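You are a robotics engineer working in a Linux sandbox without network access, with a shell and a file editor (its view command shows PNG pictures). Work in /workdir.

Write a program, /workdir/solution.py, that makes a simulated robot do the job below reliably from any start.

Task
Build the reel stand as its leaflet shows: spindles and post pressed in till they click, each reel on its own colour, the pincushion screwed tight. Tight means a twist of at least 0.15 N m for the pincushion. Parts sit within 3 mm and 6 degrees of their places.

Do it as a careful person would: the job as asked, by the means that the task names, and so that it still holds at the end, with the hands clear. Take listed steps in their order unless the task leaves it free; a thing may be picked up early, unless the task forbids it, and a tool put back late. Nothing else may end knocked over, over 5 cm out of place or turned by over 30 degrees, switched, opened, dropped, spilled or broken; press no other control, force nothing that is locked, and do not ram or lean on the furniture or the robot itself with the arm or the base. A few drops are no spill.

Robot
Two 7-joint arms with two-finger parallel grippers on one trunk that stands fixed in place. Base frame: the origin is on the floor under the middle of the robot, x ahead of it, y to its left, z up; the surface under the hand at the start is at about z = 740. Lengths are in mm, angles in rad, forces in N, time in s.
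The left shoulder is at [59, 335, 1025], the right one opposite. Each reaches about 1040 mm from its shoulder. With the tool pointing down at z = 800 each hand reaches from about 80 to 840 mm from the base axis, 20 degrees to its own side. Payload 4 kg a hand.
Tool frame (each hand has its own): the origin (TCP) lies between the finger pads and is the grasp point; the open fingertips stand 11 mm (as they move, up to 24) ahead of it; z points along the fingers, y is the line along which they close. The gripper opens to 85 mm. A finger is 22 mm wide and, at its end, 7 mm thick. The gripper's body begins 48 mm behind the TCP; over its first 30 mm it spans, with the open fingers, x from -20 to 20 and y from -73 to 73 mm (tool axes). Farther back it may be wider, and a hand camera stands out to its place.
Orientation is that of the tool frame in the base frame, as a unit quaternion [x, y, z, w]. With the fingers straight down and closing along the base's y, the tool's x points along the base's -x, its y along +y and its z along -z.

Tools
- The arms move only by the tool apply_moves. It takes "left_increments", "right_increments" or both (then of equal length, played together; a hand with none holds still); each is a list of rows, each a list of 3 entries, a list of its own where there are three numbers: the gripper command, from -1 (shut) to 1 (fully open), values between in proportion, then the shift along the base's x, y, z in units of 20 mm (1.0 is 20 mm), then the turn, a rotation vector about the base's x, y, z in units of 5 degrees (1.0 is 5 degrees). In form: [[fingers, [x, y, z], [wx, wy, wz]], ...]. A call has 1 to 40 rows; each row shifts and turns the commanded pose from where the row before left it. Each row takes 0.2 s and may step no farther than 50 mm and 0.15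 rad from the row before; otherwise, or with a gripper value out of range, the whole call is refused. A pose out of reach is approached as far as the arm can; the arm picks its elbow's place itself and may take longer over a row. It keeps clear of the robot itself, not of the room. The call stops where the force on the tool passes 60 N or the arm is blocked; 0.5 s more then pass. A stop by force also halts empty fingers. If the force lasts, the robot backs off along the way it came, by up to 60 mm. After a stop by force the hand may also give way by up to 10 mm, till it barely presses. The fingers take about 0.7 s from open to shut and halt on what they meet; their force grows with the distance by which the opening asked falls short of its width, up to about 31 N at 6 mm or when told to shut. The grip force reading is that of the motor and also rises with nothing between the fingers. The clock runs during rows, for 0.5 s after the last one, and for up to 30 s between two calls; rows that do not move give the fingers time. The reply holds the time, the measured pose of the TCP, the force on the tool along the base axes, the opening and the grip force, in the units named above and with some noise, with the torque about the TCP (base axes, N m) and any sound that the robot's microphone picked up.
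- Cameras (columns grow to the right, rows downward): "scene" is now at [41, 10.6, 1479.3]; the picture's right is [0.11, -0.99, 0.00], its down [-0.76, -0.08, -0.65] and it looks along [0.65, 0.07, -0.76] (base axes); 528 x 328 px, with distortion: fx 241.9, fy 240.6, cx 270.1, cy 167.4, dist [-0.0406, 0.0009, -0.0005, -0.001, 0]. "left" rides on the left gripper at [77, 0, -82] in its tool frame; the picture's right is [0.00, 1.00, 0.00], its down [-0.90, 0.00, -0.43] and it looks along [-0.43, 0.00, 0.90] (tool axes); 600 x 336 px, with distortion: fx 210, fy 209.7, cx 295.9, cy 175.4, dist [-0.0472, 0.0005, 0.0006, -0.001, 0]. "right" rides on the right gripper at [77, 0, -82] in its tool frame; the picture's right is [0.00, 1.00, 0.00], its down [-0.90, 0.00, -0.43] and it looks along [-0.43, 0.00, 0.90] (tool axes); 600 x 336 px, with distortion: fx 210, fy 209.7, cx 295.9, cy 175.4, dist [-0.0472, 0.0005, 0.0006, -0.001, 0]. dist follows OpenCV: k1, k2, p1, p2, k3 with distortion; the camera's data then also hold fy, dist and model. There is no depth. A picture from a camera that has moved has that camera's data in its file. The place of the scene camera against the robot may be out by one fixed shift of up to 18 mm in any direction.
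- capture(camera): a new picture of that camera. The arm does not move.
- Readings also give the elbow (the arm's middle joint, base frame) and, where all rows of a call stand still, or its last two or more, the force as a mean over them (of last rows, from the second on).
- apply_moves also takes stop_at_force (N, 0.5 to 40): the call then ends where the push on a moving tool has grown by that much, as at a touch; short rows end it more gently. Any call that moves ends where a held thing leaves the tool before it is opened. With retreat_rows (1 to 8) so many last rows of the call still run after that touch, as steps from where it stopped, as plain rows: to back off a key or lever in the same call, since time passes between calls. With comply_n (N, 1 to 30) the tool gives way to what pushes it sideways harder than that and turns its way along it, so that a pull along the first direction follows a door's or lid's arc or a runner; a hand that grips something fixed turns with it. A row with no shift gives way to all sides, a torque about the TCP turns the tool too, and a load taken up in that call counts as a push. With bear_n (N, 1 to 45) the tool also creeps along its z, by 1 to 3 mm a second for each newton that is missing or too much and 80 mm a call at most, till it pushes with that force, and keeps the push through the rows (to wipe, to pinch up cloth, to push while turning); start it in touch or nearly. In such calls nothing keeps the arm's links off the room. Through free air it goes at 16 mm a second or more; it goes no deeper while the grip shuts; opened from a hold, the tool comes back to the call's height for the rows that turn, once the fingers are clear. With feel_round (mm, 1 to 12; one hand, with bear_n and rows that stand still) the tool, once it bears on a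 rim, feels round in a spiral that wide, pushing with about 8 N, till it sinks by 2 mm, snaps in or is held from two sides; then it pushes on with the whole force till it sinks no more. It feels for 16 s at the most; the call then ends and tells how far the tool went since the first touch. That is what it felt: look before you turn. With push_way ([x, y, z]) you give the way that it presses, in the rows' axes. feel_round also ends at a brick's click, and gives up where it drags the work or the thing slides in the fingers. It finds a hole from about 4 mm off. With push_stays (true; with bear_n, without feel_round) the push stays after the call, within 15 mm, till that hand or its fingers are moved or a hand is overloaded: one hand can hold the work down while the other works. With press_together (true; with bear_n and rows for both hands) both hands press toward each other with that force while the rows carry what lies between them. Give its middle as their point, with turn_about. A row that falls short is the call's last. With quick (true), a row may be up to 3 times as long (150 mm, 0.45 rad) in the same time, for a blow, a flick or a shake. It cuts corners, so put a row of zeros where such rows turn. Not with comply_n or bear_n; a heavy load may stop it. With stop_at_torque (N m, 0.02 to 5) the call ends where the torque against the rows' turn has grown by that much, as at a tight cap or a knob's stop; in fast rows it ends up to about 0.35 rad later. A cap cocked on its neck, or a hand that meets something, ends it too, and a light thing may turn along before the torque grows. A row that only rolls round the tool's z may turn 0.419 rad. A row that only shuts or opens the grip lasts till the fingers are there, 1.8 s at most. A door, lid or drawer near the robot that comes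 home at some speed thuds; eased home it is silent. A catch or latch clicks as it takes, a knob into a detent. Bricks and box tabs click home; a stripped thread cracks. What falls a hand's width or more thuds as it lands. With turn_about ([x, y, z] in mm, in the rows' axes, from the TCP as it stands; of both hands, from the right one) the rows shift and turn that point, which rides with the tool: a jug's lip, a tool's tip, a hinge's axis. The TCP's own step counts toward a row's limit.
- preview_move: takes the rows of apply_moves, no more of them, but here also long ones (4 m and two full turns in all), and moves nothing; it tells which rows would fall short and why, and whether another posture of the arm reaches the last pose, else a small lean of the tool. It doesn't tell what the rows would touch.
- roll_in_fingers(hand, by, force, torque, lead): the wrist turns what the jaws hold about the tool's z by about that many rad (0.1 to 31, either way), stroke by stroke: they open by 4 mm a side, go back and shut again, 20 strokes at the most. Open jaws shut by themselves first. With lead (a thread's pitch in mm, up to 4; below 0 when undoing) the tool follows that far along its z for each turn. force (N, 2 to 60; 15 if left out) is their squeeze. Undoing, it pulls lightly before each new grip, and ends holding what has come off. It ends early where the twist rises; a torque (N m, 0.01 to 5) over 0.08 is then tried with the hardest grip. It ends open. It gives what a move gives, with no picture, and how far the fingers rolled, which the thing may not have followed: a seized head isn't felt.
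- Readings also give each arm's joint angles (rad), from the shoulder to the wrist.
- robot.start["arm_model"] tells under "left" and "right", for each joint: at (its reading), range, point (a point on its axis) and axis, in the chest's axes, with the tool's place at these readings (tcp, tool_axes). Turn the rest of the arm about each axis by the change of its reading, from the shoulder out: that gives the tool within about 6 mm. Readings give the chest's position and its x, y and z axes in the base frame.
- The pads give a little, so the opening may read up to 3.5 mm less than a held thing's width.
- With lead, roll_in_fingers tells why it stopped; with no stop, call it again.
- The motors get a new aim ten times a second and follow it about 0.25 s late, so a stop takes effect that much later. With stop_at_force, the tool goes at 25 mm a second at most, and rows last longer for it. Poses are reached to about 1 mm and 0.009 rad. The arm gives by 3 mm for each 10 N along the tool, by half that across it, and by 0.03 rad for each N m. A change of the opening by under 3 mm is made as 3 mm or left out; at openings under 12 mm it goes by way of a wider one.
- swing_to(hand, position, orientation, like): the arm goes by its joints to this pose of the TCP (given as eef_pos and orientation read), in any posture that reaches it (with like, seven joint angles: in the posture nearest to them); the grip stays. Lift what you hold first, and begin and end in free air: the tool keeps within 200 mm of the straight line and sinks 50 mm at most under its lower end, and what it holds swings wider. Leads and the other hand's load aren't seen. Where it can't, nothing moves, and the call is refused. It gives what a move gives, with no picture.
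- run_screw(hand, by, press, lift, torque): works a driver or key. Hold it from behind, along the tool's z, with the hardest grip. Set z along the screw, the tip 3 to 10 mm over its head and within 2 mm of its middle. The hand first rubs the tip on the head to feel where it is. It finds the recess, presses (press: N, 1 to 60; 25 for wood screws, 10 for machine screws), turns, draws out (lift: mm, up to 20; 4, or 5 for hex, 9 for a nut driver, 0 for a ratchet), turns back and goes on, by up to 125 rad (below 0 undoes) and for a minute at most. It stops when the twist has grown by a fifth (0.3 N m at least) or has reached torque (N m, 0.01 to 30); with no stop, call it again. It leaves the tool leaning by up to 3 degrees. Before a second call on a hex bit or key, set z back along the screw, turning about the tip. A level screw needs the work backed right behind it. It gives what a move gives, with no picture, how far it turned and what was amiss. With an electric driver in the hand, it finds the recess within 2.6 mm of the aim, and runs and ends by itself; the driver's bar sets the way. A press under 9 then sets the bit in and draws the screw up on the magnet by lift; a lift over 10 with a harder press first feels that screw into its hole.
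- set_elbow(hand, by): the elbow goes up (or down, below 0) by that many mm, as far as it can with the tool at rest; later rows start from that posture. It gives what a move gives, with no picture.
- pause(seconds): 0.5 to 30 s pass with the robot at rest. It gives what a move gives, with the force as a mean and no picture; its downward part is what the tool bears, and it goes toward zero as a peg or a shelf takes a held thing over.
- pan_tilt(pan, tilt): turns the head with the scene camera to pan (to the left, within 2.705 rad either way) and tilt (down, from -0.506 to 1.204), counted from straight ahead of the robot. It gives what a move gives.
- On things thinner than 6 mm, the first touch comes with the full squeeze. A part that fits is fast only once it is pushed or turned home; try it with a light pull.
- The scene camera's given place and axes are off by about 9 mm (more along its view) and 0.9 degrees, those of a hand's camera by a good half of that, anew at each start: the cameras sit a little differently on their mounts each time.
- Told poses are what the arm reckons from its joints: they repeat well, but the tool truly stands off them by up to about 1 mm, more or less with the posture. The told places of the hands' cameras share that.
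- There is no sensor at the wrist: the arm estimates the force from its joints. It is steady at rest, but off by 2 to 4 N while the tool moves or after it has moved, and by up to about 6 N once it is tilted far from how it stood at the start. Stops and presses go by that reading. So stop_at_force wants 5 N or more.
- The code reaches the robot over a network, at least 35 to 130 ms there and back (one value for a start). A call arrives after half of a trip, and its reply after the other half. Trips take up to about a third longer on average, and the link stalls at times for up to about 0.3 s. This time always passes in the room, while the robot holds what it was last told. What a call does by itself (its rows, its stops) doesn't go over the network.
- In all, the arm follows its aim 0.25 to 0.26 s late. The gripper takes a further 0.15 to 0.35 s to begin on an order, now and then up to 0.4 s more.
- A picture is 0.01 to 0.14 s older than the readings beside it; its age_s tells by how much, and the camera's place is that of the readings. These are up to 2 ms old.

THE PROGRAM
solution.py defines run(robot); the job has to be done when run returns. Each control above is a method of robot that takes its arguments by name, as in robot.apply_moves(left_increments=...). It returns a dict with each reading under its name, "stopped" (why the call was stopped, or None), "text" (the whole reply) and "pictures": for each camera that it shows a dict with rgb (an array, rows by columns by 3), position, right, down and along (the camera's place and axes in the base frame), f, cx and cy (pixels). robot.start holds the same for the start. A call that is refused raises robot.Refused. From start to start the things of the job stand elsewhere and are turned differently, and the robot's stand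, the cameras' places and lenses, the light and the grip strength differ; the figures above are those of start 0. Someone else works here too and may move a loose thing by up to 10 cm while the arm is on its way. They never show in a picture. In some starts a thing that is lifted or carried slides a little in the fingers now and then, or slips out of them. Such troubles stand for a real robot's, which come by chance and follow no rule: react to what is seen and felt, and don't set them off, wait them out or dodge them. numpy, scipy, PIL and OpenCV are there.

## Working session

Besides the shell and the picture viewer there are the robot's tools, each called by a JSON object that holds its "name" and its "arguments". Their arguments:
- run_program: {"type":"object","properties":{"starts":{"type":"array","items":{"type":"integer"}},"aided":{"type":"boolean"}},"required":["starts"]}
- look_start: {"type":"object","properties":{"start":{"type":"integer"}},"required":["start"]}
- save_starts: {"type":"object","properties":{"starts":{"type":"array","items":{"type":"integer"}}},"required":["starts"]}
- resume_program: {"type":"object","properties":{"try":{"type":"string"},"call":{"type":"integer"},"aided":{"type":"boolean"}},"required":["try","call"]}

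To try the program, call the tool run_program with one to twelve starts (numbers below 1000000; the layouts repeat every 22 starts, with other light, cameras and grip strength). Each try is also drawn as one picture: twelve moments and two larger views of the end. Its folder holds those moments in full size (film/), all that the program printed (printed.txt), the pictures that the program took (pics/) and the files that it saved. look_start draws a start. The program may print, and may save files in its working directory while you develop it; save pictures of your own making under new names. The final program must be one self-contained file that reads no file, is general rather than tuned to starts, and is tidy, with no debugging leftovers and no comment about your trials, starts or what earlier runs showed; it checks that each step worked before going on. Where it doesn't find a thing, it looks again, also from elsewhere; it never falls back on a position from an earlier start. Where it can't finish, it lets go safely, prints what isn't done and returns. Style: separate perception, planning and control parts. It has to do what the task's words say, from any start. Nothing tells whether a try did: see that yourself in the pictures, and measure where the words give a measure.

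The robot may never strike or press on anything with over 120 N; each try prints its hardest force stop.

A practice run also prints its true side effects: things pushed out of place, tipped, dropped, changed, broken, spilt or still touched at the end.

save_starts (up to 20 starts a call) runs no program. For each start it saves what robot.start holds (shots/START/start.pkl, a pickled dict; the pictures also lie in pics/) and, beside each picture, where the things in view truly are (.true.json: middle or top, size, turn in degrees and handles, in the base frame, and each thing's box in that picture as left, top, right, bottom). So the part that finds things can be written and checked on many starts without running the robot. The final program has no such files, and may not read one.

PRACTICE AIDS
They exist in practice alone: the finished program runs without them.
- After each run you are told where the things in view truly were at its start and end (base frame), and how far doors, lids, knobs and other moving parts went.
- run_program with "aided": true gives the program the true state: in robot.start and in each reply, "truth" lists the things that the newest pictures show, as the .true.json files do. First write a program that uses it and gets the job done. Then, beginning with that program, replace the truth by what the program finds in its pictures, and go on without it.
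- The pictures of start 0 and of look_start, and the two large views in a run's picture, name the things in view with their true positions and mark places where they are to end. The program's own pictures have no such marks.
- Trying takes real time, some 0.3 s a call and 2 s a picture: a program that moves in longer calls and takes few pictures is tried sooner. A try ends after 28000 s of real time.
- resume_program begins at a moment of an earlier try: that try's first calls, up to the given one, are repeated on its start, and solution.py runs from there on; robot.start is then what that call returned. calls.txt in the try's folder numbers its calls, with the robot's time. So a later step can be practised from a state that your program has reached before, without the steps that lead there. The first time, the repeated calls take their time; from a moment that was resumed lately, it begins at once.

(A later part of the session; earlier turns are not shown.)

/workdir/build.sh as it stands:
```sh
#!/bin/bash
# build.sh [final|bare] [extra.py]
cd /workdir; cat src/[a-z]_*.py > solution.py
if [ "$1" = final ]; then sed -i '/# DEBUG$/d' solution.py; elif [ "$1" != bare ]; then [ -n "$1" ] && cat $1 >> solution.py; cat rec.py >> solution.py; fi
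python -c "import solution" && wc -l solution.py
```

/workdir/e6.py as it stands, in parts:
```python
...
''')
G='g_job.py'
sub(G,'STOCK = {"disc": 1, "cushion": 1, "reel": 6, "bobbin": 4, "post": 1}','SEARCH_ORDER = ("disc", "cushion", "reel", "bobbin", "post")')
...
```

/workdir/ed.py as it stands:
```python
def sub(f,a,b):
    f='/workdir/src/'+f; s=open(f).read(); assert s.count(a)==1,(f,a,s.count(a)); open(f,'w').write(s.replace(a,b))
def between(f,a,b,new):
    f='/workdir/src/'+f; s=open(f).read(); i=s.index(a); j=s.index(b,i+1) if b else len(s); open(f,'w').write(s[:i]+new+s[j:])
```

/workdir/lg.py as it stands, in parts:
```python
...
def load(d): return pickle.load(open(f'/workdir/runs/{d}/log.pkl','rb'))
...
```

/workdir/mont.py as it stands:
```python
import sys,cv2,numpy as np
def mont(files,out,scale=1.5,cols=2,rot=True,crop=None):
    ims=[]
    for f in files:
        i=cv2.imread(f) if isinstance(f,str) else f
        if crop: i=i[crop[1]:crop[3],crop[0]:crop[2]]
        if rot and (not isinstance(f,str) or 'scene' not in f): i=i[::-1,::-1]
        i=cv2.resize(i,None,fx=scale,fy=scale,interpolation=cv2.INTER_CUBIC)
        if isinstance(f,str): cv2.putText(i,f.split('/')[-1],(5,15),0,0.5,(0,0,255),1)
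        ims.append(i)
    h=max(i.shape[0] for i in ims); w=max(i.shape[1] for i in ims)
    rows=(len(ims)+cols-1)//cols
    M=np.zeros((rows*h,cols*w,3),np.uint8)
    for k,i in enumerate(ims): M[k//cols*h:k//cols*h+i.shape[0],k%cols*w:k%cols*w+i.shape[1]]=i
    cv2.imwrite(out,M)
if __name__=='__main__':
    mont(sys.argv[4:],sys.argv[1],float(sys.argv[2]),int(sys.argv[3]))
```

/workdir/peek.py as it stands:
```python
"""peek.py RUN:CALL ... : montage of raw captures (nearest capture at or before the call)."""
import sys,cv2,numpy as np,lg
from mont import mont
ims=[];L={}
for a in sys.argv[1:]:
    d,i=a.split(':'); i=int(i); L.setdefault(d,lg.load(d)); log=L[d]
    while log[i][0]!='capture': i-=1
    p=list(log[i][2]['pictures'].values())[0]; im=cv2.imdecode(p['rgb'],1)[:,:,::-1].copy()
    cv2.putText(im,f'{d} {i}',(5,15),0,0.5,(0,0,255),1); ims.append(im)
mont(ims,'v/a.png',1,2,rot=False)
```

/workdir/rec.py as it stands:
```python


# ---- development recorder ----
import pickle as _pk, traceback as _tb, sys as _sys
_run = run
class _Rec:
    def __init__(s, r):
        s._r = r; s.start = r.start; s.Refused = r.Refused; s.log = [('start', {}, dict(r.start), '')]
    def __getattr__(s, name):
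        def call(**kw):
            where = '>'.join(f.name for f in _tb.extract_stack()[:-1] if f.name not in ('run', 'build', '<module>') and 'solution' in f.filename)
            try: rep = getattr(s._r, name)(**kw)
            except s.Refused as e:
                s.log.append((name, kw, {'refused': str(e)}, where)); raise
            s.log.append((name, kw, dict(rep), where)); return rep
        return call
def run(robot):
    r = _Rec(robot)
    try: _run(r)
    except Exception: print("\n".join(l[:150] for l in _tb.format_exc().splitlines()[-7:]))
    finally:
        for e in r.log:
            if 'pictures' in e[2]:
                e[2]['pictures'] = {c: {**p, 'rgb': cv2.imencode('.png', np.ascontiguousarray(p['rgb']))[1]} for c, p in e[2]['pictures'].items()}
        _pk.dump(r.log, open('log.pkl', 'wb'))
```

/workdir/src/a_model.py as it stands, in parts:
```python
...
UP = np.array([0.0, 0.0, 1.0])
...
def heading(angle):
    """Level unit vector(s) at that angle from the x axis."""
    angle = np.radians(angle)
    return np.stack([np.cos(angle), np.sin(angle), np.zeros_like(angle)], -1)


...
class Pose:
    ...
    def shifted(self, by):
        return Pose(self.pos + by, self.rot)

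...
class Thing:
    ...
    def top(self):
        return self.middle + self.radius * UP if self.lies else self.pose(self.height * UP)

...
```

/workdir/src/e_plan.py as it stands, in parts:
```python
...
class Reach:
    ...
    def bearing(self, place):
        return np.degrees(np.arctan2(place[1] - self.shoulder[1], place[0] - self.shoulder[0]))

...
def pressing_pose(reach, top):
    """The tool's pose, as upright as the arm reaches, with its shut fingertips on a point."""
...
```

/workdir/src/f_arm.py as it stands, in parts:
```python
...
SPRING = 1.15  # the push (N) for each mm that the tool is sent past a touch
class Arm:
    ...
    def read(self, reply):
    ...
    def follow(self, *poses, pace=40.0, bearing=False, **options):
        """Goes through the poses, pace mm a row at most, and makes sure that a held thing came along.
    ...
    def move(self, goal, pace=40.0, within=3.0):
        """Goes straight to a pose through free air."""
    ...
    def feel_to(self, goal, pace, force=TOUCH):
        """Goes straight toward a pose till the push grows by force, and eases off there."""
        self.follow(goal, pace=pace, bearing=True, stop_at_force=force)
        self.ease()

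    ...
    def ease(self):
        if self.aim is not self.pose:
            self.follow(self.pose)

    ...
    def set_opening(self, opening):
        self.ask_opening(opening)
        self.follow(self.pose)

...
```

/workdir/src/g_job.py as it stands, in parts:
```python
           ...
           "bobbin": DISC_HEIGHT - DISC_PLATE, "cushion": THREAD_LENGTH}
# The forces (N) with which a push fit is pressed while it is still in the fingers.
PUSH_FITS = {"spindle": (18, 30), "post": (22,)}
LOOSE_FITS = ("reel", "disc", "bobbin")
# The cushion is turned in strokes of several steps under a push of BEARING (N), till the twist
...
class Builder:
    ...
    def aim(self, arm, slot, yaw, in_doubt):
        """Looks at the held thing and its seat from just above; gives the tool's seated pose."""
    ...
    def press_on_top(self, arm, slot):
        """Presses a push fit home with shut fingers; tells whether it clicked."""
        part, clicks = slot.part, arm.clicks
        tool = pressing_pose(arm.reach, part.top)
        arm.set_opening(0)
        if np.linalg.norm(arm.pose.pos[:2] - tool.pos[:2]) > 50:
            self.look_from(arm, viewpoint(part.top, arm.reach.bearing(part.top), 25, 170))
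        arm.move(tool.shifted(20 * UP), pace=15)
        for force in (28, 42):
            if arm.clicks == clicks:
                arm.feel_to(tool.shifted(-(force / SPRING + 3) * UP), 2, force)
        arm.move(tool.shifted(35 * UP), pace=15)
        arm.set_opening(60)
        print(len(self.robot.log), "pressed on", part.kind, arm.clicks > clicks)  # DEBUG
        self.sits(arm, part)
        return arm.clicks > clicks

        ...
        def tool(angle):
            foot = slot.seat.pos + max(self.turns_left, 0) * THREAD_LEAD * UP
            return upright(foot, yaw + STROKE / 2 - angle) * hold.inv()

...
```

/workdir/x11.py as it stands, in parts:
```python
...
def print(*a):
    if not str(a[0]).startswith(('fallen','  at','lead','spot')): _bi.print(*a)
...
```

View /workdir/v/a.png

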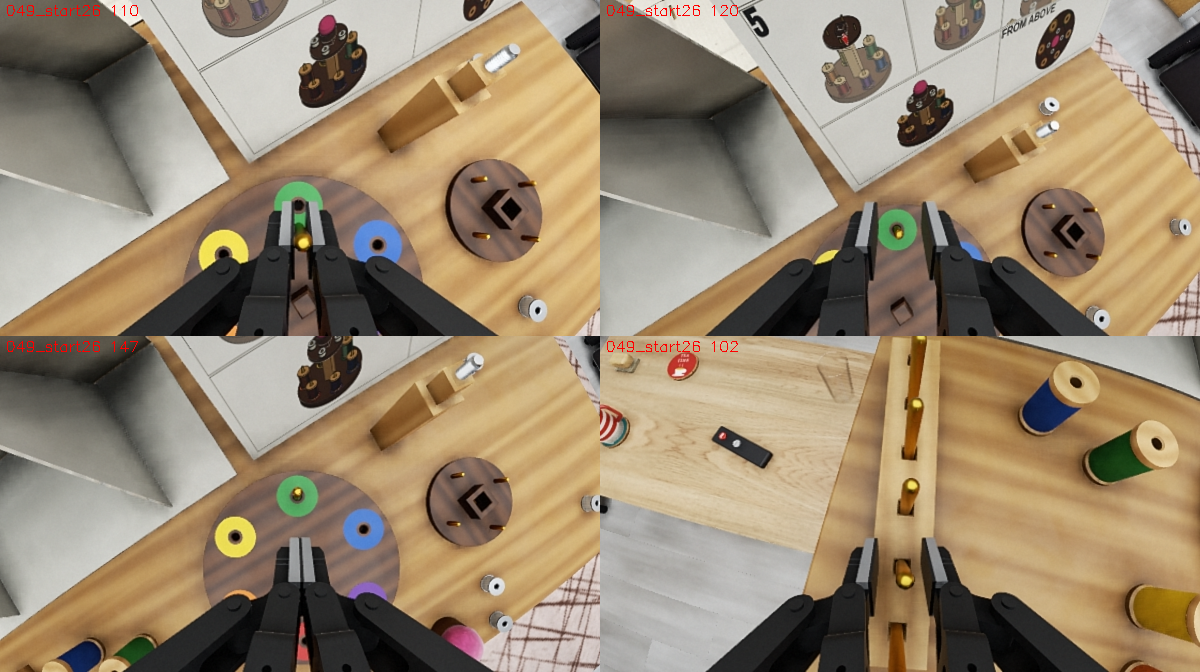

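```bash
cd /workdir && ls runs/049_start26 runs/049_start26/film | head -40; python - <<'EOF'
import lg
L=lg.load('049_start26')
for i in (113,114,116,123,149):
    print(i,L[i][2]['text'][:900].replace('\n',' | ')); print()
EOF
python lg.py 048_start26 98 108 | cut -c1-200
```

```text
runs/049_start26:
calls.txt
film
film.png
log.pkl
pics
printed.txt
solution.py

runs/049_start26/film:
00_0s.png
01_21s.png
02_59s.png
03_76s.png
04_94s.png
05_143s.png
06_173s.png
07_203s.png
08_242s.png
09_289s.png
10_345s.png
11_395s.png
113 t: 223.3 | left_eef_pos: [794.0, -133.8, 801.1] | left_orientation: [0.916, -0.265, 0.288, 0.093] | left_ft_force: [0.1, -1.1, 2.2] | left_torque: [0.18, 0.17, 0.29] | left_gripper_width: 7.9 | left_grasp_force: 27.7 | left_joint angles: [0.557, 1.227, 0.012, 0.71, -0.058, 0.59, 0.044] | left_elbow: [399.0, 125.0, 1165.9] | right_eef_pos: [540.5, -439.7, 989.7] | right_orientation: [0.992, 0.0, 0.129, -0.001] | right_ft_force: [-0.3, -1.3, 2.2] | right_torque: [0.12, 0.11, -0.11] | right_gripper_width: 85.1 | right_grasp_force: 0.0 | right_joint angles: [-0.403, 0.328, -0.176, 1.689, -0.007, 0.876, 0.248] | right_elbow: [181.8, -388.0, 1423.0] | left joints allow a turn about the tool's z of: [3.316, -3.491] | chest position: [0.0, -0.0, 1024.7] | chest axes: [[1.0, 0.0, 0.0], [0.0, 1.0, 0.0], [0.0, 0.0, 1.0]] | head pan, tilt: [-0.175, 0.789]

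114 t: 225.7 | left_eef_pos: [794.6, -134.0, 800.3] | left_orientation: [0.914, -0.265, 0.294, 0.094] | left_ft_force: [-6.5, 3.7, 15.9] | left_torque: [0.15, 0.3, 0.21] | left_gripper_width: 7.6 | left_grasp_force: 27.6 | left_joint angles: [0.557, 1.227, 0.01, 0.723, -0.056, 0.567, 0.045] | left_elbow: [399.1, 125.1, 1167.0] | right_eef_pos: [540.0, -439.5, 990.0] | right_orientation: [0.992, 0.0, 0.129, -0.001] | right_ft_force: [-0.3, -1.3, 2.1] | right_torque: [0.13, 0.11, -0.11] | right_gripper_width: 85.1 | right_grasp_force: 0.1 | right_joint angles: [-0.403, 0.328, -0.176, 1.689, -0.009, 0.876, 0.248] | right_elbow: [181.8, -388.0, 1423.0] | left joints allow a turn about the tool's z of: [3.491, -3.491] | chest position: [-0.5, 0.2, 1024.7] | chest axes: [[1.0, 0.0, 0.0005], [0.0, 1.0, -0.0002], [-0.0005, 0.0002, 1.0]] | head pan, tilt: [-0.175, 0.789]

116 t: 229.8 | left_eef_pos: [796.9, -135.7, 797.6] | left_orientation: [0.911, -0.263, 0.303, 0.098] | left_ft_force: [-7.1, 5.1, 24.0] | left_torque: [0.11, 0.45, 0.18] | left_gripper_width: 7.6 | left_grasp_force: 28.0 | left_joint angles: [0.555, 1.227, 0.005, 0.744, -0.058, 0.525, 0.049] | left_elbow: [400.0, 125.9, 1166.1] | right_eef_pos: [539.9, -439.4, 990.2] | right_orientation: [0.992, 0.0, 0.13, -0.001] | right_ft_force: [-0.3, -1.1, 2.1] | right_torque: [0.08, 0.09, -0.1] | right_gripper_width: 85.1 | right_grasp_force: 0.2 | right_joint angles: [-0.403, 0.328, -0.176, 1.689, -0.009, 0.876, 0.248] | right_elbow: [181.8, -388.0, 1423.0] | left joints allow a turn about the tool's z of: [3.491, -3.491] | chest position: [-0.8, 0.2, 1025.0] | chest axes: [[1.0, 0.0, 0.0007], [0.0, 1.0, -0.0002], [-0.0007, 0.0002, 1.0]] | head pan, tilt: [-0.175, 0.789]

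123 t: 241.2 | left_eef_pos: [792.1, -134.1, 844.0] | left_orientation: [0.924, -0.269, 0.262, 0.077] | left_ft_force: [-5.2, 0.4, 20.9] | left_torque: [0.09, -0.35, 0.27] | left_gripper_width: 0.0 | left_grasp_force: 18.0 | left_joint angles: [0.569, 1.227, 0.03, 0.534, -0.04, 0.829, 0.017] | left_elbow: [397.2, 121.1, 1167.0] | right_eef_pos: [539.9, -439.5, 990.3] | right_orientation: [0.992, 0.0, 0.129, -0.001] | right_ft_force: [-0.1, -1.0, 2.9] | right_torque: [0.1, 0.15, -0.07] | right_gripper_width: 85.1 | right_grasp_force: 0.0 | right_joint angles: [-0.403, 0.328, -0.176, 1.689, -0.009, 0.876, 0.248] | right_elbow: [181.8, -388.0, 1423.0] | left joints allow a turn about the tool's z of: [3.142, -3.316] | chest position: [-0.6, 0.2, 1024.8] | chest axes: [[1.0, 0.0, 0.0006], [0.0, 1.0, -0.0001], [-0.0006, 0.0001, 1.0]] | head pan, tilt: [-0.175, 0.789]

149 t: 288.9 | left_eef_pos: [792.3, -134.3, 843.8] | left_orientation: [0.924, -0.266, 0.263, 0.077] | left_ft_force: [-3.5, 1.6, 21.3] | left_torque: [-0.01, -0.14, 0.13] | left_gripper_width: 0.0 | left_grasp_force: 18.3 | left_joint angles: [0.583, 1.225, 0.084, 0.538, -0.099, 0.827, 0.031] | left_elbow: [394.0, 117.0, 1167.0] | right_eef_pos: [539.8, -439.9, 990.6] | right_orientation: [0.992, -0.001, 0.128, -0.003] | right_ft_force: [-2.6, -0.7, 1.4] | right_torque: [-0.03, -0.19, -0.06] | right_gripper_width: 85.1 | right_grasp_force: 0.1 | right_joint angles: [-0.372, 0.328, -0.129, 1.688, -0.037, 0.883, 0.272] | right_elbow: [183.0, -384.0, 1423.0] | left joints allow a turn about the tool's z of: [3.142, -3.316] | chest position: [-0.6, 0.2, 1024.8] | chest axes: [[1.0, 0.0, 0.0006], [0.0, 1.0, -0.0001], [-0.0006, 0.0001, 1.0]] | head pan, tilt: [-0.175, 0.789]

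98 t210 l 3  p699.3,285.1,895.8 y5 F1.2,-1.6,0.7 w7.6   _build>put>insert>start_on_seat>aim>travel>rise>move>_dropping
99 t213 l 11  p780.1,-126.0,896.4 y-32 F0.4,0.8,-0.4 w7.6   _build>put>insert>start_on_seat>aim>travel>move>_dropping
100 t214 l 3  p780.4,-125.1,843.1 y-33 F-0.6,0.1,0.4 w7.6   _build>put>insert>start_on_seat>aim>travel>move>_dropping
101 capture left _build>put>insert>start_on_seat>aim>look
102 t216 l 6 [6.0] p793.0,-134.5,823.7 y-32 F-0.7,-0.1,1.4 w7.6   _build>put>insert>start_on_seat>approach>feel_to>_dropping
103 t220 l 15 [6.0] p792.9,-133.9,800.8 y-32 F-0.3,-1.9,1.6 w7.6   _build>put>insert>start_on_seat>feel_to>_dropping
104 t222 l 9 [18] p793.4,-134.2,799.3 y-32 F-7.9,4.1,15.3 w7.6  snap _build>put>insert>feel_down>feel_to>_dropping
105 t223 l 1  p793.3,-134.1,799.3 y-32 F0.2,-0.8,2.1 w7.6   _build>put>insert>feel_down>feel_to>ease>_dropping
106 t224 l 1  p793.9,-134.4,799.6 y-32 F0.3,-2.9,0.2 w26.5   _build>put>release>set_opening>_dropping
107 t226 l 6  p793.3,-134.9,885.5 y-32 F0.5,-1.3,1.2 w26.5   _build>put>rise>move>_dropping
```

```bash
cd /workdir && cat > /tmp/e.py <<'EOF'
from ed import *
sub('g_job.py','''        for force in (28, 42):
            if arm.clicks == clicks:
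                arm.feel_to(tool.shifted(-(force / SPRING + 3) * UP), 2, force)
''','''        for force in TOP_PRESSES:
            if arm.clicks == clicks:
                arm.feel_to(tool.shifted(-1.4 * force / SPRING * UP), 2, force)
''')
sub('g_job.py','''# The forces (N) with which a push fit is pressed while it is still in the fingers.
PUSH_FITS = {"spindle": (18, 30), "post": (22,)}
''','''# The forces (N) with which a push fit is pressed while it is still in the fingers, and then on its top.
PUSH_FITS = {"spindle": (18, 30), "post": (22,)}
TOP_PRESSES = (28, 40)
''')
EOF
python /tmp/e.py; cat resume.py; cat xn.py; cat replay.py
```

```text
"""resume.py RUN CALL [extra.py]: writes a solution.py that goes on from that call with the current sources."""
import sys,pickle,os,io,contextlib,base64,subprocess
from replay import *
d,n=sys.argv[1],int(sys.argv[2]); f=f'/workdir/runs/{d}/snap{n}.pkl'
if not os.path.exists(f):
    m=module(d); fake=Fake(load(d),n+1); b=m.Builder(fake)
    with contextlib.redirect_stdout(io.StringIO()):
        try: b.build()
        except End: pass
    assert fake.i==n+1,fake.i
    b.robot=None
    for a in b.arms.values(): a.robot=None
    pickle.dump(b,open(f,'wb'))
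subprocess.run('./build.sh bare',shell=True)
stub=f'''
import pickle as _p, io as _io, base64 as _b
class _U(_p.Unpickler):
    def find_class(s,m,n): return (_B if n=='Builder' else globals()[n]) if m=='sol' else super().find_class(m,n)
_B=Builder
def _make(robot):
    b=_U(_io.BytesIO(_b.b64decode({base64.b64encode(open(f,'rb').read())!r}))).load()
    b.robot=robot
    for a in b.arms.values(): a.robot=robot
    def build():
        todo=[s for s in b.slots if not s.home]
        if b.arm.held and not todo[0].part:
            try: b.put(b.arm,todo[0])
            except Trouble as t: print(t); b.let_go(); b.look_again(todo[0].kind,0)
        for s in todo[:_N]: b.fill(s)
    b.build=build
    return b
_N=99
_run0=run
def run(robot):
    global Builder
    globals()['_Builder']=Builder; Builder=_make
    try: _run0(robot)
    finally: Builder=_B
'''
extra=open(sys.argv[3]).read() if len(sys.argv)>3 else ''
open('solution.py','a').write(stub+extra+open('rec.py').read())
_N=2
"""Replays a recorded try against the solution.py that was run (or the current one)."""
import importlib.util,cv2,sys,pickle
from lg import load
class End(BaseException): pass
class Fake:
    class Refused(Exception): pass
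    def __init__(s,log,until=None):
        s.log=log; s.i=0; s.start=s.dec(log[0][2]); s.until=until or len(log)
    def dec(s,r):
        r=dict(r)
        if 'pictures' in r: r['pictures']={c:{**p,'rgb':cv2.imdecode(p['rgb'],1)} for c,p in r['pictures'].items()}
        return r
    def __getattr__(s,name):
        def call(**kw):
            s.i+=1
            if s.i>=s.until: raise End()
            n,k,r,w=s.log[s.i]
            if n!=name: print('MISMATCH',s.i,n,name); raise End()
            if 'refused' in r: raise s.Refused(r['refused'])
            return s.dec(r)
        return call
def module(d):
    sp=importlib.util.spec_from_file_location('sol',f'/workdir/runs/{d}/solution.py'); m=importlib.util.module_from_spec(sp); sys.modules['sol']=m; sp.loader.exec_module(m); return m
def states(d,quiet=True):
    """Replays, and gives for each capture: the view and a snapshot of the things."""
    import os,io,contextlib
    f=f'/workdir/runs/{d}/states.pkl'
    if os.path.exists(f): return pickle.load(open(f,'rb'))
    m=module(d); fake=Fake(load(d)); out={}
    b=m.Builder(fake); look=m.Arm.look
    P=lambda p:(p.pos.copy(),p.rot.as_quat())
    T=lambda t:t and (t.kind,P(t.pose),t.ring)
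    def spy(arm,*a,**k):
        v=look(arm,*a,**k)
        out[fake.i]=dict(side=arm.side,tool=P(arm.pose),opening=arm.opening,mount=arm.mount.copy(),held=T(arm.held),base=T(b.base),rack=T(b.rack),loose=[T(t) for t in b.loose],mounted=[T(t) for t in b.mounted],where=fake.log[fake.i][3],table=b.table and ((b.table.low,b.table.high,b.table.back) if hasattr(b.table,'low') else (b.table.outline[:,0].min(0),b.table.outline[:,0].max(0),b.table.back)),hues=b.hues)
        return v
    m.Arm.look=spy
    with contextlib.redirect_stdout(io.StringIO()):
        try: b.build()
        except End: pass
        except Exception as e: print('EXC',e,file=sys.stderr)
    last={s['side']:s['mount'] for s in out.values()}
    for s in out.values():
        if not s['mount'].any(): s['mount']=last[s['side']]
    if fake.i<len(fake.log)-1: print('replayed only',fake.i,len(fake.log))
    pickle.dump(out,open(f,'wb')); return out
if __name__=='__main__':
    for d in sys.argv[1:]: print(d,len(states(d)))
```

```bash
cd /workdir && python resume.py 049_start26 120 xn.py; tail -3 solution.py | cut -c1-100
```

```text
2176 solution.py
            if 'pictures' in e[2]:
                e[2]['pictures'] = {c: {**p, 'rgb': cv2.imencode('.png', np.ascontiguousarray(p['rgb
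        _pk.dump(r.log, open('log.pkl', 'wb'))
```

{"name": "resume_program", "arguments": {"try": "049_start26", "call": 120}}

```text
start 26: the program ran to its end; ended at 372 s after 58 calls; force stops 0; side effects: none; picture: runs/050_start26/film.png
truly, at the start (base frame, mm): reel stand base middle [728.0, -97.0, 758.0], turned -90.0 degrees; red cotton reel middle [558.0, 4.0, 763.0], turned -119.0 degrees; orange cotton reel middle [574.0, 67.0, 763.0], turned 3.0 degrees; yellow cotton reel middle [634.0, 68.0, 763.0], turned 64.0 degrees; green cotton reel middle [745.0, 118.0, 763.0], turned -32.0 degrees; blue cotton reel middle [775.0, 181.0, 763.0], turned 94.0 degrees; purple cotton reel middle [554.0, -71.0, 763.0], turned -54.0 degrees; bobbin disc middle [681.0, -303.0, 752.0], turned -173.0 degrees; bobbin middle [581.0, -274.0, 746.0], turned -113.0 degrees; bobbin middle [585.0, -449.0, 746.0], turned -4.0 degrees; bobbin middle [535.0, -261.0, 746.0], turned -54.0 degrees; bobbin middle [815.0, -397.0, 746.0], turned 151.0 degrees; spindle middle [585.0, 264.0, 783.0], turned -81.0 degrees; spindle middle [624.0, 271.0, 783.0], turned -81.0 degrees; spindle middle [663.0, 277.0, 783.0], turned -81.0 degrees; spindle middle [703.0, 284.0, 783.0], turned -81.0 degrees
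truly, at the end (base frame, mm): reel stand base middle [731.0, -98.0, 758.0], turned -90.0 degrees; red cotton reel middle [558.0, 4.0, 763.0], turned -119.0 degrees; orange cotton reel middle [574.0, 67.0, 763.0], turned 3.0 degrees; yellow cotton reel middle [634.0, 68.0, 763.0], turned 64.0 degrees; green cotton reel middle [745.0, 118.0, 763.0], turned -32.0 degrees; blue cotton reel middle [775.0, 181.0, 763.0], turned 94.0 degrees; purple cotton reel middle [554.0, -71.0, 763.0], turned -54.0 degrees; bobbin disc middle [681.0, -303.0, 752.0], turned -173.0 degrees; bobbin middle [581.0, -274.0, 746.0], turned -113.0 degrees; bobbin middle [585.0, -449.0, 746.0], turned -4.0 degrees; bobbin middle [535.0, -261.0, 746.0], turned -54.0 degrees; bobbin middle [815.0, -397.0, 746.0], turned 151.0 degrees; spindle middle [585.0, 265.0, 783.0], turned -13.0 degrees; spindle middle [798.0, -137.0, 787.0], turned -135.0 degrees; spindle middle [663.0, 278.0, 783.0], turned -81.0 degrees; spindle middle [703.0, 284.0, 783.0], turned -81.0 degrees
8 pressed on spindle False
15 pressed on spindle False
23 pressed on spindle False
31 pressed on spindle False
39 pressed on spindle False
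47 pressed on spindle False
55 pressed on spindle False
Stopped: the spindle couldn't be fitted. Not done: 6 x spindle, 6 x reel, 1 x post, 1 x disc, 4 x bobbin, 1 x cushion
```

```bash
cd /workdir && python lg.py 050_start26 1 26 | cut -c1-160; python peek.py 050_start26:9 050_start26:16; python - <<'EOF'
from PIL import Image
a=Image.open('/workdir/runs/050_start26/film.png'); print(a.size)
EOF
```

```text
1 t235 l 1  p797.0,-135.2,884.7 y-32 F-1.6,-1.9,0.3 w0.0   press_on_top>set_opening
2 t236 l 2  p787.7,-131.9,865.3 y-32 F0.2,-1.4,0.5 w0.0   press_on_top>move
3 t242 l 27 [28] p793.4,-134.8,843.6 y-33 F-5.5,3.2,26.1 w0.0   press_on_top>feel_to
4 t243 l 1  p792.2,-134.8,845.4 y-33 F-3.7,0.7,4.2 w0.0   press_on_top>feel_to>ease
5 t249 l 25 [40] p794.8,-136.8,846.7 y-33 F-2.8,1.8,3.4 w0.0 STOP  press_on_top>feel_to
6 t250 l 3  p789.1,-130.9,878.0 y-32 F0.6,-1.4,0.2 w0.0   press_on_top>move
7 t252 l 1  p789.1,-131.1,878.0 y-32 F0.6,-1.4,0.2 w60.5   press_on_top>set_opening
8 capture left press_on_top>sits>look
9 t254 l 1  p789.1,-131.1,878.0 y-32 F0.5,-1.4,0.2 w0.0   press_on_top>set_opening
10 t254 l 1  p788.6,-131.6,866.5 y-32 F-0.8,-0.8,0.1 w0.0   press_on_top>move
11 t261 l 28 [28] p794.0,-135.5,845.5 y-33 F-4.7,2.6,4.9 w0.0 STOP  press_on_top>feel_to
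12 t267 l 25 [40] p794.9,-135.6,845.5 y-32 F-3.7,0.4,3.0 w0.0 STOP  press_on_top>feel_to
13 t268 l 3  p789.2,-132.3,878.4 y-33 F0.6,-0.5,0.1 w0.0   press_on_top>move
14 t269 l 1  p790.0,-131.9,878.9 y-33 F-0.5,-1.2,1.2 w59.9   press_on_top>set_opening
15 capture left press_on_top>sits>look
16 t271 l 1  p790.0,-132.0,879.1 y-33 F-0.5,-1.2,1.1 w0.0   press_on_top>set_opening
17 t272 l 1  p788.4,-131.6,866.1 y-32 F0.2,-1.2,0.2 w0.0   press_on_top>move
18 t278 l 28 [28] p794.2,-134.8,843.9 y-32 F-5.2,3.3,25.7 w0.0   press_on_top>feel_to
19 t279 l 1  p792.2,-133.8,845.1 y-32 F-3.6,1.3,3.7 w0.0   press_on_top>feel_to>ease
20 t285 l 25 [40] p796.9,-136.8,846.6 y-32 F-3.9,2.2,3.1 w0.0 STOP  press_on_top>feel_to
21 t286 l 3  p790.0,-132.2,878.8 y-33 F-0.8,-1.3,-0.6 w0.0   press_on_top>move
22 t288 l 1  p789.8,-132.4,878.3 y-33 F-1.2,-1.6,0.6 w60.5   press_on_top>set_opening
23 capture left press_on_top>sits>look
24 t290 l 1  p789.9,-132.4,878.4 y-33 F-1.2,-1.6,0.6 w0.0   press_on_top>set_opening
25 t290 l 1  p789.7,-131.9,867.3 y-33 F0.7,-0.3,1.3 w0.0   press_on_top>move
(1280, 1000)
```

View /workdir/runs/050_start26/film.png

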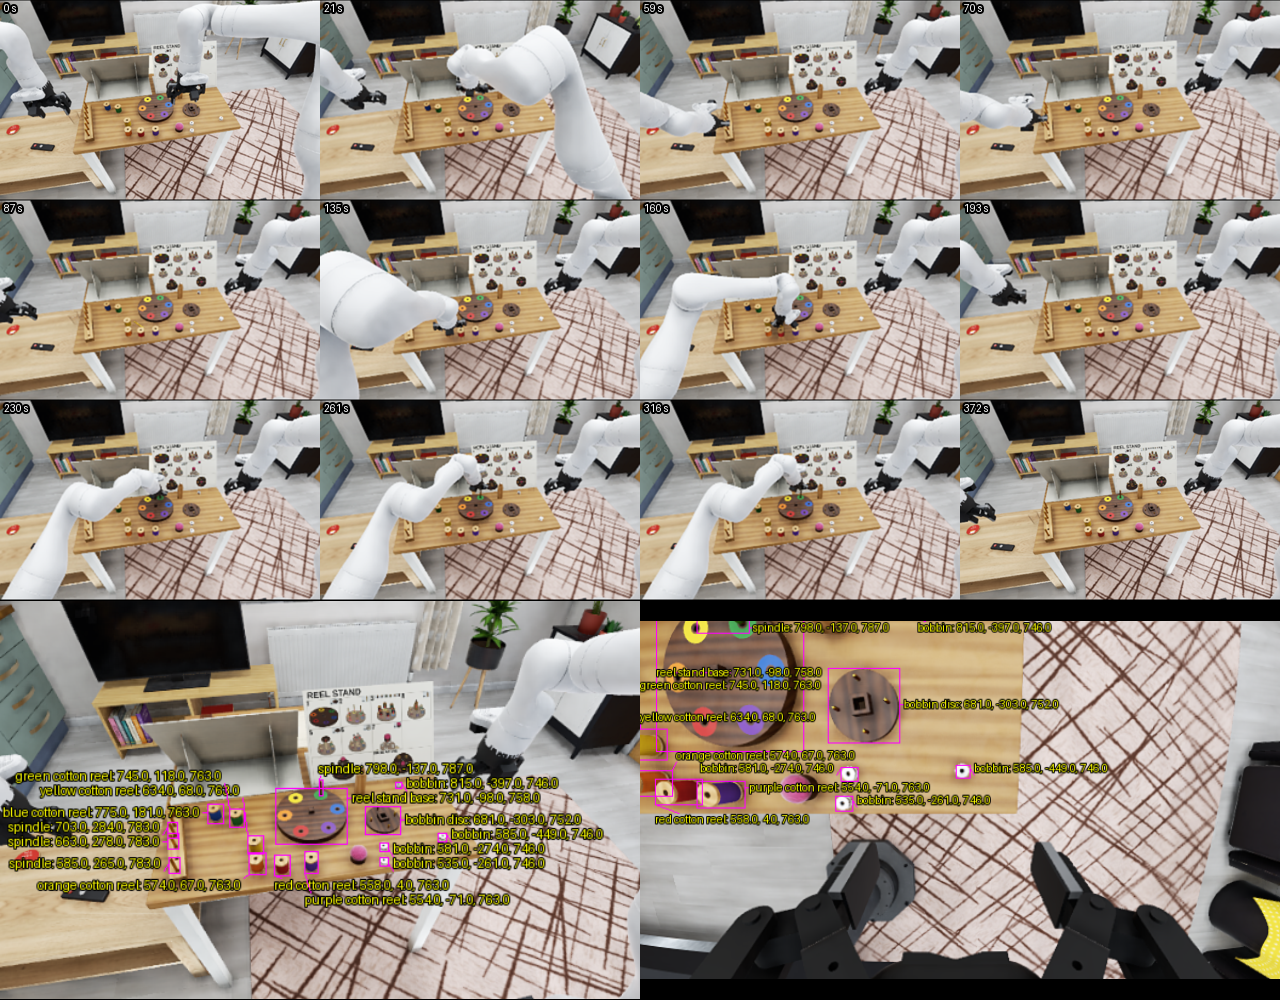

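```bash
cd /workdir && cat > x13.py <<'EOF'
_N=1
def _press(self, arm, slot):
    part, clicks = slot.part, arm.clicks
    tool = pressing_pose(arm.reach, part.top)
    arm.set_opening(0)
    arm.move(tool.shifted(20 * UP), pace=15)
    def show(n):
        r=arm.robot.log[-1][2]; print(n, r[arm.side+'_ft_force'], r[arm.side+'_torque'], arm.pose([0,0,24]).round(1), (arm.aim.pos-arm.pose.pos).round(1), arm.clicks-clicks, arm.stopped)
        return np.array(r[arm.side+'_ft_force'])
    show('free')
    arm.follow(tool.shifted(-26*UP), pace=3, bearing=True)
    f=show('down')
    inward=-heading(arm.reach.bearing(tool.pos))
    for k in range(7):
        arm.follow(arm.aim.shifted(1.5*inward), bearing=True); show(k)
    arm.ease()
    arm.move(tool.shifted(35 * UP), pace=15)
    raise SystemExit
Builder.press_on_top=_press
EOF
python resume.py 049_start26 120 x13.py; python lg.py 021_start7 1 400 'press_on|snap|\[30\]' | cut -c1-170 | head -30
```

```text
2176 solution.py
49 t92 l 1  p770.4,26.8,884.6 y-24 F-0.4,0.6,0.2 w0.0   press_on_top>set_opening
50 t93 l 2  p773.4,25.7,867.3 y-24 F-0.1,0.3,1.1 w0.0   press_on_top>move
51 t99 l 24 [28] p776.1,25.5,849.0 y-23 F-1.9,1.0,4.0 w0.0 STOP  press_on_top>feel_to
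52 t104 l 21 [40] p782.8,27.5,847.9 y-23 F-0.1,0.2,0.5 w0.0 STOP  press_on_top>feel_to
53 t106 l 2  p772.9,25.7,867.7 y-23 F0.1,0.1,0.2 w0.0   press_on_top>move
54 t107 l 1  p772.9,25.7,867.5 y-23 F0.0,0.1,0.2 w60.0   press_on_top>set_opening
55 t108 l 1  p774.0,25.7,874.1 y-23 F-0.2,0.9,1.0 w60.0   press_on_top>rise>move
56 t110 l 1  p773.5,25.5,873.7 y-23 F-0.4,1.6,1.8 w0.0   press_on_top>set_opening
57 t111 l 1  p773.2,26.6,867.6 y-24 F-0.4,0.6,1.8 w0.0   press_on_top>move
58 t116 l 25 [28] p774.0,26.5,847.8 y-24 F-2.5,0.2,3.4 w0.0 STOP snap press_on_top>feel_to
59 t117 l 2  p772.2,25.2,865.9 y-23 F-1.1,-0.5,1.1 w0.0   press_on_top>move
60 t119 l 1  p772.4,25.3,866.3 y-23 F-1.2,-0.4,1.3 w60.0   press_on_top>set_opening
75 t144 l 14 [22] p767.7,-50.4,800.2 y-28 F-0.1,1.0,2.1 w8.1 STOP snap put>feel_down>feel_to
94 t170 l 14 [22] p703.1,68.9,800.7 y-22 F-1.7,-0.4,0.0 w8.1 STOP snap put>feel_down>feel_to
111 t197 l 13 [22] p698.6,-86.4,800.0 y-33 F-0.3,0.3,1.1 w8.1 STOP snap put>feel_down>feel_to
131 t227 l 14 [22] p634.9,31.7,800.6 y-28 F-0.8,-0.2,0.0 w8.1 STOP snap put>feel_down>feel_to
149 t254 l 14 [22] p632.3,-45.3,800.5 y-34 F-2.0,0.3,1.1 w8.1 STOP snap put>feel_down>feel_to
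285 t447 r 14 [22] p701.8,-10.2,844.7 y-2 F-1.2,0.3,1.0 w28.1 STOP snap put>feel_down>feel_to
```

{"name": "resume_program", "arguments": {"try": "049_start26", "call": 120}}

```text
start 26: the program ran to its end; ended at 254 s after 14 calls; force stops 0; side effects: none; picture: runs/051_start26/film.png
truly, at the start (base frame, mm): reel stand base middle [728.0, -97.0, 758.0], turned -90.0 degrees; red cotton reel middle [558.0, 4.0, 763.0], turned -119.0 degrees; orange cotton reel middle [574.0, 67.0, 763.0], turned 3.0 degrees; yellow cotton reel middle [634.0, 68.0, 763.0], turned 64.0 degrees; green cotton reel middle [745.0, 118.0, 763.0], turned -32.0 degrees; blue cotton reel middle [775.0, 181.0, 763.0], turned 94.0 degrees; purple cotton reel middle [554.0, -71.0, 763.0], turned -54.0 degrees; bobbin disc middle [681.0, -303.0, 752.0], turned -173.0 degrees; bobbin middle [581.0, -274.0, 746.0], turned -113.0 degrees; bobbin middle [585.0, -449.0, 746.0], turned -4.0 degrees; bobbin middle [535.0, -261.0, 746.0], turned -54.0 degrees; bobbin middle [815.0, -397.0, 746.0], turned 151.0 degrees; spindle middle [585.0, 264.0, 783.0], turned -81.0 degrees; spindle middle [624.0, 271.0, 783.0], turned -81.0 degrees; spindle middle [663.0, 277.0, 783.0], turned -81.0 degrees; spindle middle [703.0, 284.0, 783.0], turned -81.0 degrees
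truly, at the end (base frame, mm): reel stand base middle [728.0, -97.0, 758.0], turned -90.0 degrees; red cotton reel middle [558.0, 4.0, 763.0], turned -119.0 degrees; orange cotton reel middle [574.0, 67.0, 763.0], turned 3.0 degrees; yellow cotton reel middle [634.0, 68.0, 763.0], turned 64.0 degrees; green cotton reel middle [745.0, 118.0, 763.0], turned -32.0 degrees; blue cotton reel middle [775.0, 181.0, 763.0], turned 94.0 degrees; purple cotton reel middle [554.0, -71.0, 763.0], turned -54.0 degrees; bobbin disc middle [681.0, -303.0, 752.0], turned -173.0 degrees; bobbin middle [581.0, -274.0, 746.0], turned -113.0 degrees; bobbin middle [585.0, -449.0, 746.0], turned -4.0 degrees; bobbin middle [535.0, -261.0, 746.0], turned -54.0 degrees; bobbin middle [815.0, -397.0, 746.0], turned 151.0 degrees; spindle middle [585.0, 265.0, 783.0], turned -13.0 degrees; spindle middle [796.0, -136.0, 787.0], turned -136.0 degrees; spindle middle [663.0, 278.0, 783.0], turned -81.0 degrees; spindle middle [703.0, 284.0, 783.0], turned -81.0 degrees
free [0.2, -1.4, 0.5] [0.27, 0.04, 0.27] [ 797.7 -138.3  844.5] [0. 0. 0.] 0 None
down [-3.7, -1.3, 21.1] [0.36, -0.22, 0.41] [ 803.  -140.8  823.4] [ -4.2   3.  -24.3] 0 None
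0 [-3.7, 0.9, 21.0] [0.2, -0.18, 0.28] [ 802.  -140.1  823.6] [ -4.5   3.1 -24.5] 0 None
1 [-2.5, 2.7, 21.0] [0.03, -0.04, 0.1] [ 800.7 -139.8  823.7] [ -4.4   3.6 -24.6] 0 None
2 [-3.2, 2.7, 20.9] [0.02, -0.03, 0.09] [ 799.1 -138.8  823.5] [ -4.1   3.4 -24.4] 0 None
3 [-3.9, 1.0, 21.0] [0.16, -0.09, 0.16] [ 797.8 -138.   823.1] [ -4.1   3.3 -24. ] 0 None
4 [-3.3, 0.3, 20.3] [0.19, -0.07, 0.17] [ 796.  -137.7  822.3] [ -3.5   3.8 -23.2] 0 None
5 [-2.5, 1.0, 18.8] [0.09, -0.06, 0.06] [ 794.4 -136.8  821.2] [ -3.3   3.7 -22.1] 0 None
6 [-2.9, 0.1, 16.9] [0.17, -0.27, 0.19] [ 792.9 -136.   820.1] [ -3.    3.8 -21. ] 0 None
```

```bash
cd /workdir && cat > x13.py <<'EOF'
_N=1
def _press(self, arm, slot):
    part, clicks = slot.part, arm.clicks
    tool = pressing_pose(arm.reach, part.top)
    arm.set_opening(0)
    arm.move(tool.shifted(20 * UP), pace=15)
    def show(n):
        r=arm.robot.log[-1][2]; print(n, r[arm.side+'_ft_force'], r[arm.side+'_torque'], arm.pose([0,0,24]).round(1), (arm.aim.pos-arm.pose.pos).round(1), arm.clicks-clicks, arm.stopped)
        return np.array(r[arm.side+'_ft_force'])
    print(part.top, tool.tilt)
    show('free')
    inward=-heading(arm.reach.bearing(tool.pos))
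    arm.follow(tool.shifted(-3*UP), pace=5, bearing=True); show('touch')
    for k in range(9):
        arm.follow(arm.aim.shifted(-5*UP+1.1*inward), pace=3, bearing=True); show(k)
        if arm.clicks>clicks: break
    arm.ease()
    arm.move(tool.shifted(35 * UP), pace=15)
    raise SystemExit
Builder.press_on_top=_press
EOF
python resume.py 049_start26 120 x13.py
```

```text
2176 solution.py
```

{"name": "resume_program", "arguments": {"try": "049_start26", "call": 120}}

```text
start 26: the program ran to its end; ended at 254 s after 16 calls; force stops 0; side effects: none; picture: runs/052_start26/film.png
truly, at the start (base frame, mm): reel stand base middle [728.0, -97.0, 758.0], turned -90.0 degrees; red cotton reel middle [558.0, 4.0, 763.0], turned -119.0 degrees; orange cotton reel middle [574.0, 67.0, 763.0], turned 3.0 degrees; yellow cotton reel middle [634.0, 68.0, 763.0], turned 64.0 degrees; green cotton reel middle [745.0, 118.0, 763.0], turned -32.0 degrees; blue cotton reel middle [775.0, 181.0, 763.0], turned 94.0 degrees; purple cotton reel middle [554.0, -71.0, 763.0], turned -54.0 degrees; bobbin disc middle [681.0, -303.0, 752.0], turned -173.0 degrees; bobbin middle [581.0, -274.0, 746.0], turned -113.0 degrees; bobbin middle [585.0, -449.0, 746.0], turned -4.0 degrees; bobbin middle [535.0, -261.0, 746.0], turned -54.0 degrees; bobbin middle [815.0, -397.0, 746.0], turned 151.0 degrees; spindle middle [585.0, 264.0, 783.0], turned -81.0 degrees; spindle middle [624.0, 271.0, 783.0], turned -81.0 degrees; spindle middle [663.0, 277.0, 783.0], turned -81.0 degrees; spindle middle [703.0, 284.0, 783.0], turned -81.0 degrees
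truly, at the end (base frame, mm): reel stand base middle [728.0, -97.0, 758.0], turned -90.0 degrees; red cotton reel middle [558.0, 4.0, 763.0], turned -119.0 degrees; orange cotton reel middle [574.0, 67.0, 763.0], turned 3.0 degrees; yellow cotton reel middle [634.0, 68.0, 763.0], turned 64.0 degrees; green cotton reel middle [745.0, 118.0, 763.0], turned -32.0 degrees; blue cotton reel middle [775.0, 181.0, 763.0], turned 94.0 degrees; purple cotton reel middle [554.0, -71.0, 763.0], turned -54.0 degrees; bobbin disc middle [681.0, -303.0, 752.0], turned -173.0 degrees; bobbin middle [581.0, -274.0, 746.0], turned -113.0 degrees; bobbin middle [585.0, -449.0, 746.0], turned -4.0 degrees; bobbin middle [535.0, -261.0, 746.0], turned -54.0 degrees; bobbin middle [815.0, -397.0, 746.0], turned 151.0 degrees; spindle middle [585.0, 265.0, 783.0], turned -13.0 degrees; spindle middle [796.0, -136.0, 787.0], turned -136.0 degrees; spindle middle [663.0, 278.0, 783.0], turned -81.0 degrees; spindle middle [703.0, 284.0, 783.0], turned -81.0 degrees
[ 795.38436653 -135.80474883  822.85095228] 150.00000000000003
free [0.2, -1.4, 0.5] [0.27, 0.04, 0.27] [ 797.7 -138.3  844.5] [0. 0. 0.] 0 None
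touch [-1.3, -0.6, 3.8] [0.18, 0.04, 0.37] [ 798.4 -137.1  823.9] [-0.2 -0.5 -2.1] 0 None
0 [-2.0, -0.9, 7.3] [0.15, 0.03, 0.36] [ 798.2 -137.1  823.5] [-0.8 -0.  -6.7] 0 None
1 [-2.0, -0.7, 11.4] [0.18, 0.01, 0.39] [ 798.2 -137.1  823.5] [ -1.7   0.6 -11.6] 0 None
2 [-4.3, 1.4, 16.5] [0.16, -0.04, 0.39] [ 798.4 -137.4  823.5] [ -2.7   1.4 -16.5] 0 None
3 [-3.2, 1.0, 18.8] [0.07, -0.03, 0.34] [ 798.3 -137.3  823.4] [ -3.4   1.9 -21.3] 0 None
4 [-4.0, 2.3, 23.0] [0.07, 0.06, 0.27] [ 798.6 -137.5  823.3] [ -4.4   2.6 -26.1] 0 None
5 [-4.7, 2.1, 25.9] [-0.03, -0.1, 0.22] [ 798.8 -137.7  823.3] [ -5.5   3.2 -31. ] 0 None
6 [-2.1, 1.1, 3.2] [0.14, 0.32, 0.13] [ 798.  -137.5  824. ] [0. 0. 0.] 0 stopped in row 2 (left hand): the arm was blocked; the commanded pose is now the measured one
7 [-3.2, 2.1, 6.2] [0.09, 0.17, 0.14] [ 798.3 -137.6  823.9] [-1.1  0.7 -4.8] 0 None
8 [-2.5, -0.5, 11.0] [0.32, 0.18, 0.25] [ 798.2 -137.7  823.8] [-1.9  1.3 -9.6] 0 None
```

```bash
cd /workdir && cat > x13.py <<'EOF'
_N=1
def _press(self, arm, slot):
    part, clicks = slot.part, arm.clicks
    tool = pressing_pose(arm.reach, part.top)
    arm.set_opening(0)
    arm.move(tool.shifted(20 * UP), pace=15)
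    def show(n):
        r=arm.robot.log[-1][2]; print(n, r['t'], r[arm.side+'_ft_force'], r[arm.side+'_torque'], arm.pose([0,0,24]).round(1), (arm.aim.pos-arm.pose.pos).round(1), arm.clicks-clicks, arm.stopped, r['text'].split('head pan')[1][20:300], r['text'].split('t: ')[0][:300])
        return np.array(r[arm.side+'_ft_force'])
    show('free')
    inward=-heading(arm.reach.bearing(tool.pos))
    arm.feel_to(tool.shifted(-8*UP), 2); show('touch')
    for f in (25,32,38,45):
        way=(-UP+0.22*inward).tolist()
        arm.read(arm.robot.apply_moves(left_increments=[[-1,[0,0,0],[0,0,0]]]*15,bear_n=f,push_way=way)); arm.aim=arm.pose; show(f)
        if arm.clicks>clicks: break
    arm.move(tool.shifted(35 * UP), pace=15); show('up')
    raise SystemExit
Builder.press_on_top=_press
EOF
python resume.py 049_start26 120 x13.py
```

```text
2176 solution.py
```

{"name": "resume_program", "arguments": {"try": "049_start26", "call": 120}}

```text
start 26: the program ran to its end; ended at 252 s after 8 calls; force stops 0; side effects: none; picture: runs/053_start26/film.png
truly, at the start (base frame, mm): reel stand base middle [728.0, -97.0, 758.0], turned -90.0 degrees; red cotton reel middle [558.0, 4.0, 763.0], turned -119.0 degrees; orange cotton reel middle [574.0, 67.0, 763.0], turned 3.0 degrees; yellow cotton reel middle [634.0, 68.0, 763.0], turned 64.0 degrees; green cotton reel middle [745.0, 118.0, 763.0], turned -32.0 degrees; blue cotton reel middle [775.0, 181.0, 763.0], turned 94.0 degrees; purple cotton reel middle [554.0, -71.0, 763.0], turned -54.0 degrees; bobbin disc middle [681.0, -303.0, 752.0], turned -173.0 degrees; bobbin middle [581.0, -274.0, 746.0], turned -113.0 degrees; bobbin middle [585.0, -449.0, 746.0], turned -4.0 degrees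; bobbin middle [535.0, -261.0, 746.0], turned -54.0 degrees; bobbin middle [815.0, -397.0, 746.0], turned 151.0 degrees; spindle middle [585.0, 264.0, 783.0], turned -81.0 degrees; spindle middle [624.0, 271.0, 783.0], turned -81.0 degrees; spindle middle [663.0, 277.0, 783.0], turned -81.0 degrees; spindle middle [703.0, 284.0, 783.0], turned -81.0 degrees
truly, at the end (base frame, mm): reel stand base middle [728.0, -97.0, 758.0], turned -90.0 degrees; red cotton reel middle [558.0, 4.0, 763.0], turned -119.0 degrees; orange cotton reel middle [574.0, 67.0, 763.0], turned 3.0 degrees; yellow cotton reel middle [634.0, 68.0, 763.0], turned 64.0 degrees; green cotton reel middle [745.0, 118.0, 763.0], turned -32.0 degrees; blue cotton reel middle [775.0, 181.0, 763.0], turned 94.0 degrees; purple cotton reel middle [554.0, -71.0, 763.0], turned -54.0 degrees; bobbin disc middle [681.0, -303.0, 752.0], turned -173.0 degrees; bobbin middle [581.0, -274.0, 746.0], turned -113.0 degrees; bobbin middle [585.0, -449.0, 746.0], turned -4.0 degrees; bobbin middle [535.0, -261.0, 746.0], turned -54.0 degrees; bobbin middle [815.0, -397.0, 746.0], turned 151.0 degrees; spindle middle [585.0, 265.0, 783.0], turned -13.0 degrees; spindle middle [796.0, -136.0, 786.0], turned -135.0 degrees; spindle middle [663.0, 278.0, 783.0], turned -81.0 degrees; spindle middle [703.0, 284.0, 783.0], turned -81.0 degrees
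free 236.7 [0.5, -1.2, 1.0] [0.28, 0.13, 0.22] [ 798.  -137.9  845.7] [0. 0. 0.] 0 None 89] 
touch 240.2 [-0.1, -2.2, 2.0] [0.33, 0.01, 0.28] [ 798.  -138.6  824.3] [0. 0. 0.] 0 stopped in row 15 (left hand): the force on the tool changed by as much as was asked; the commanded pose now lies on the row's line, as far along as the tool got 89]
stopped in row 15 (left hand): the force on the tool changed by as much as was asked; the commanded pose now lies on the row's line, as far along as the tool got 
25 243.8 [-5.0, 0.7, 25.9] [0.07, -0.21, 0.27] [ 797.4 -139.1  822.2] [0. 0. 0.] 1 None 89]
heard: snap 
up 247.2 [-0.1, -1.0, 1.1] [0.19, -0.03, 0.19] [ 798.  -137.9  859.4] [0. 0. 0.] 1 None 89]
```

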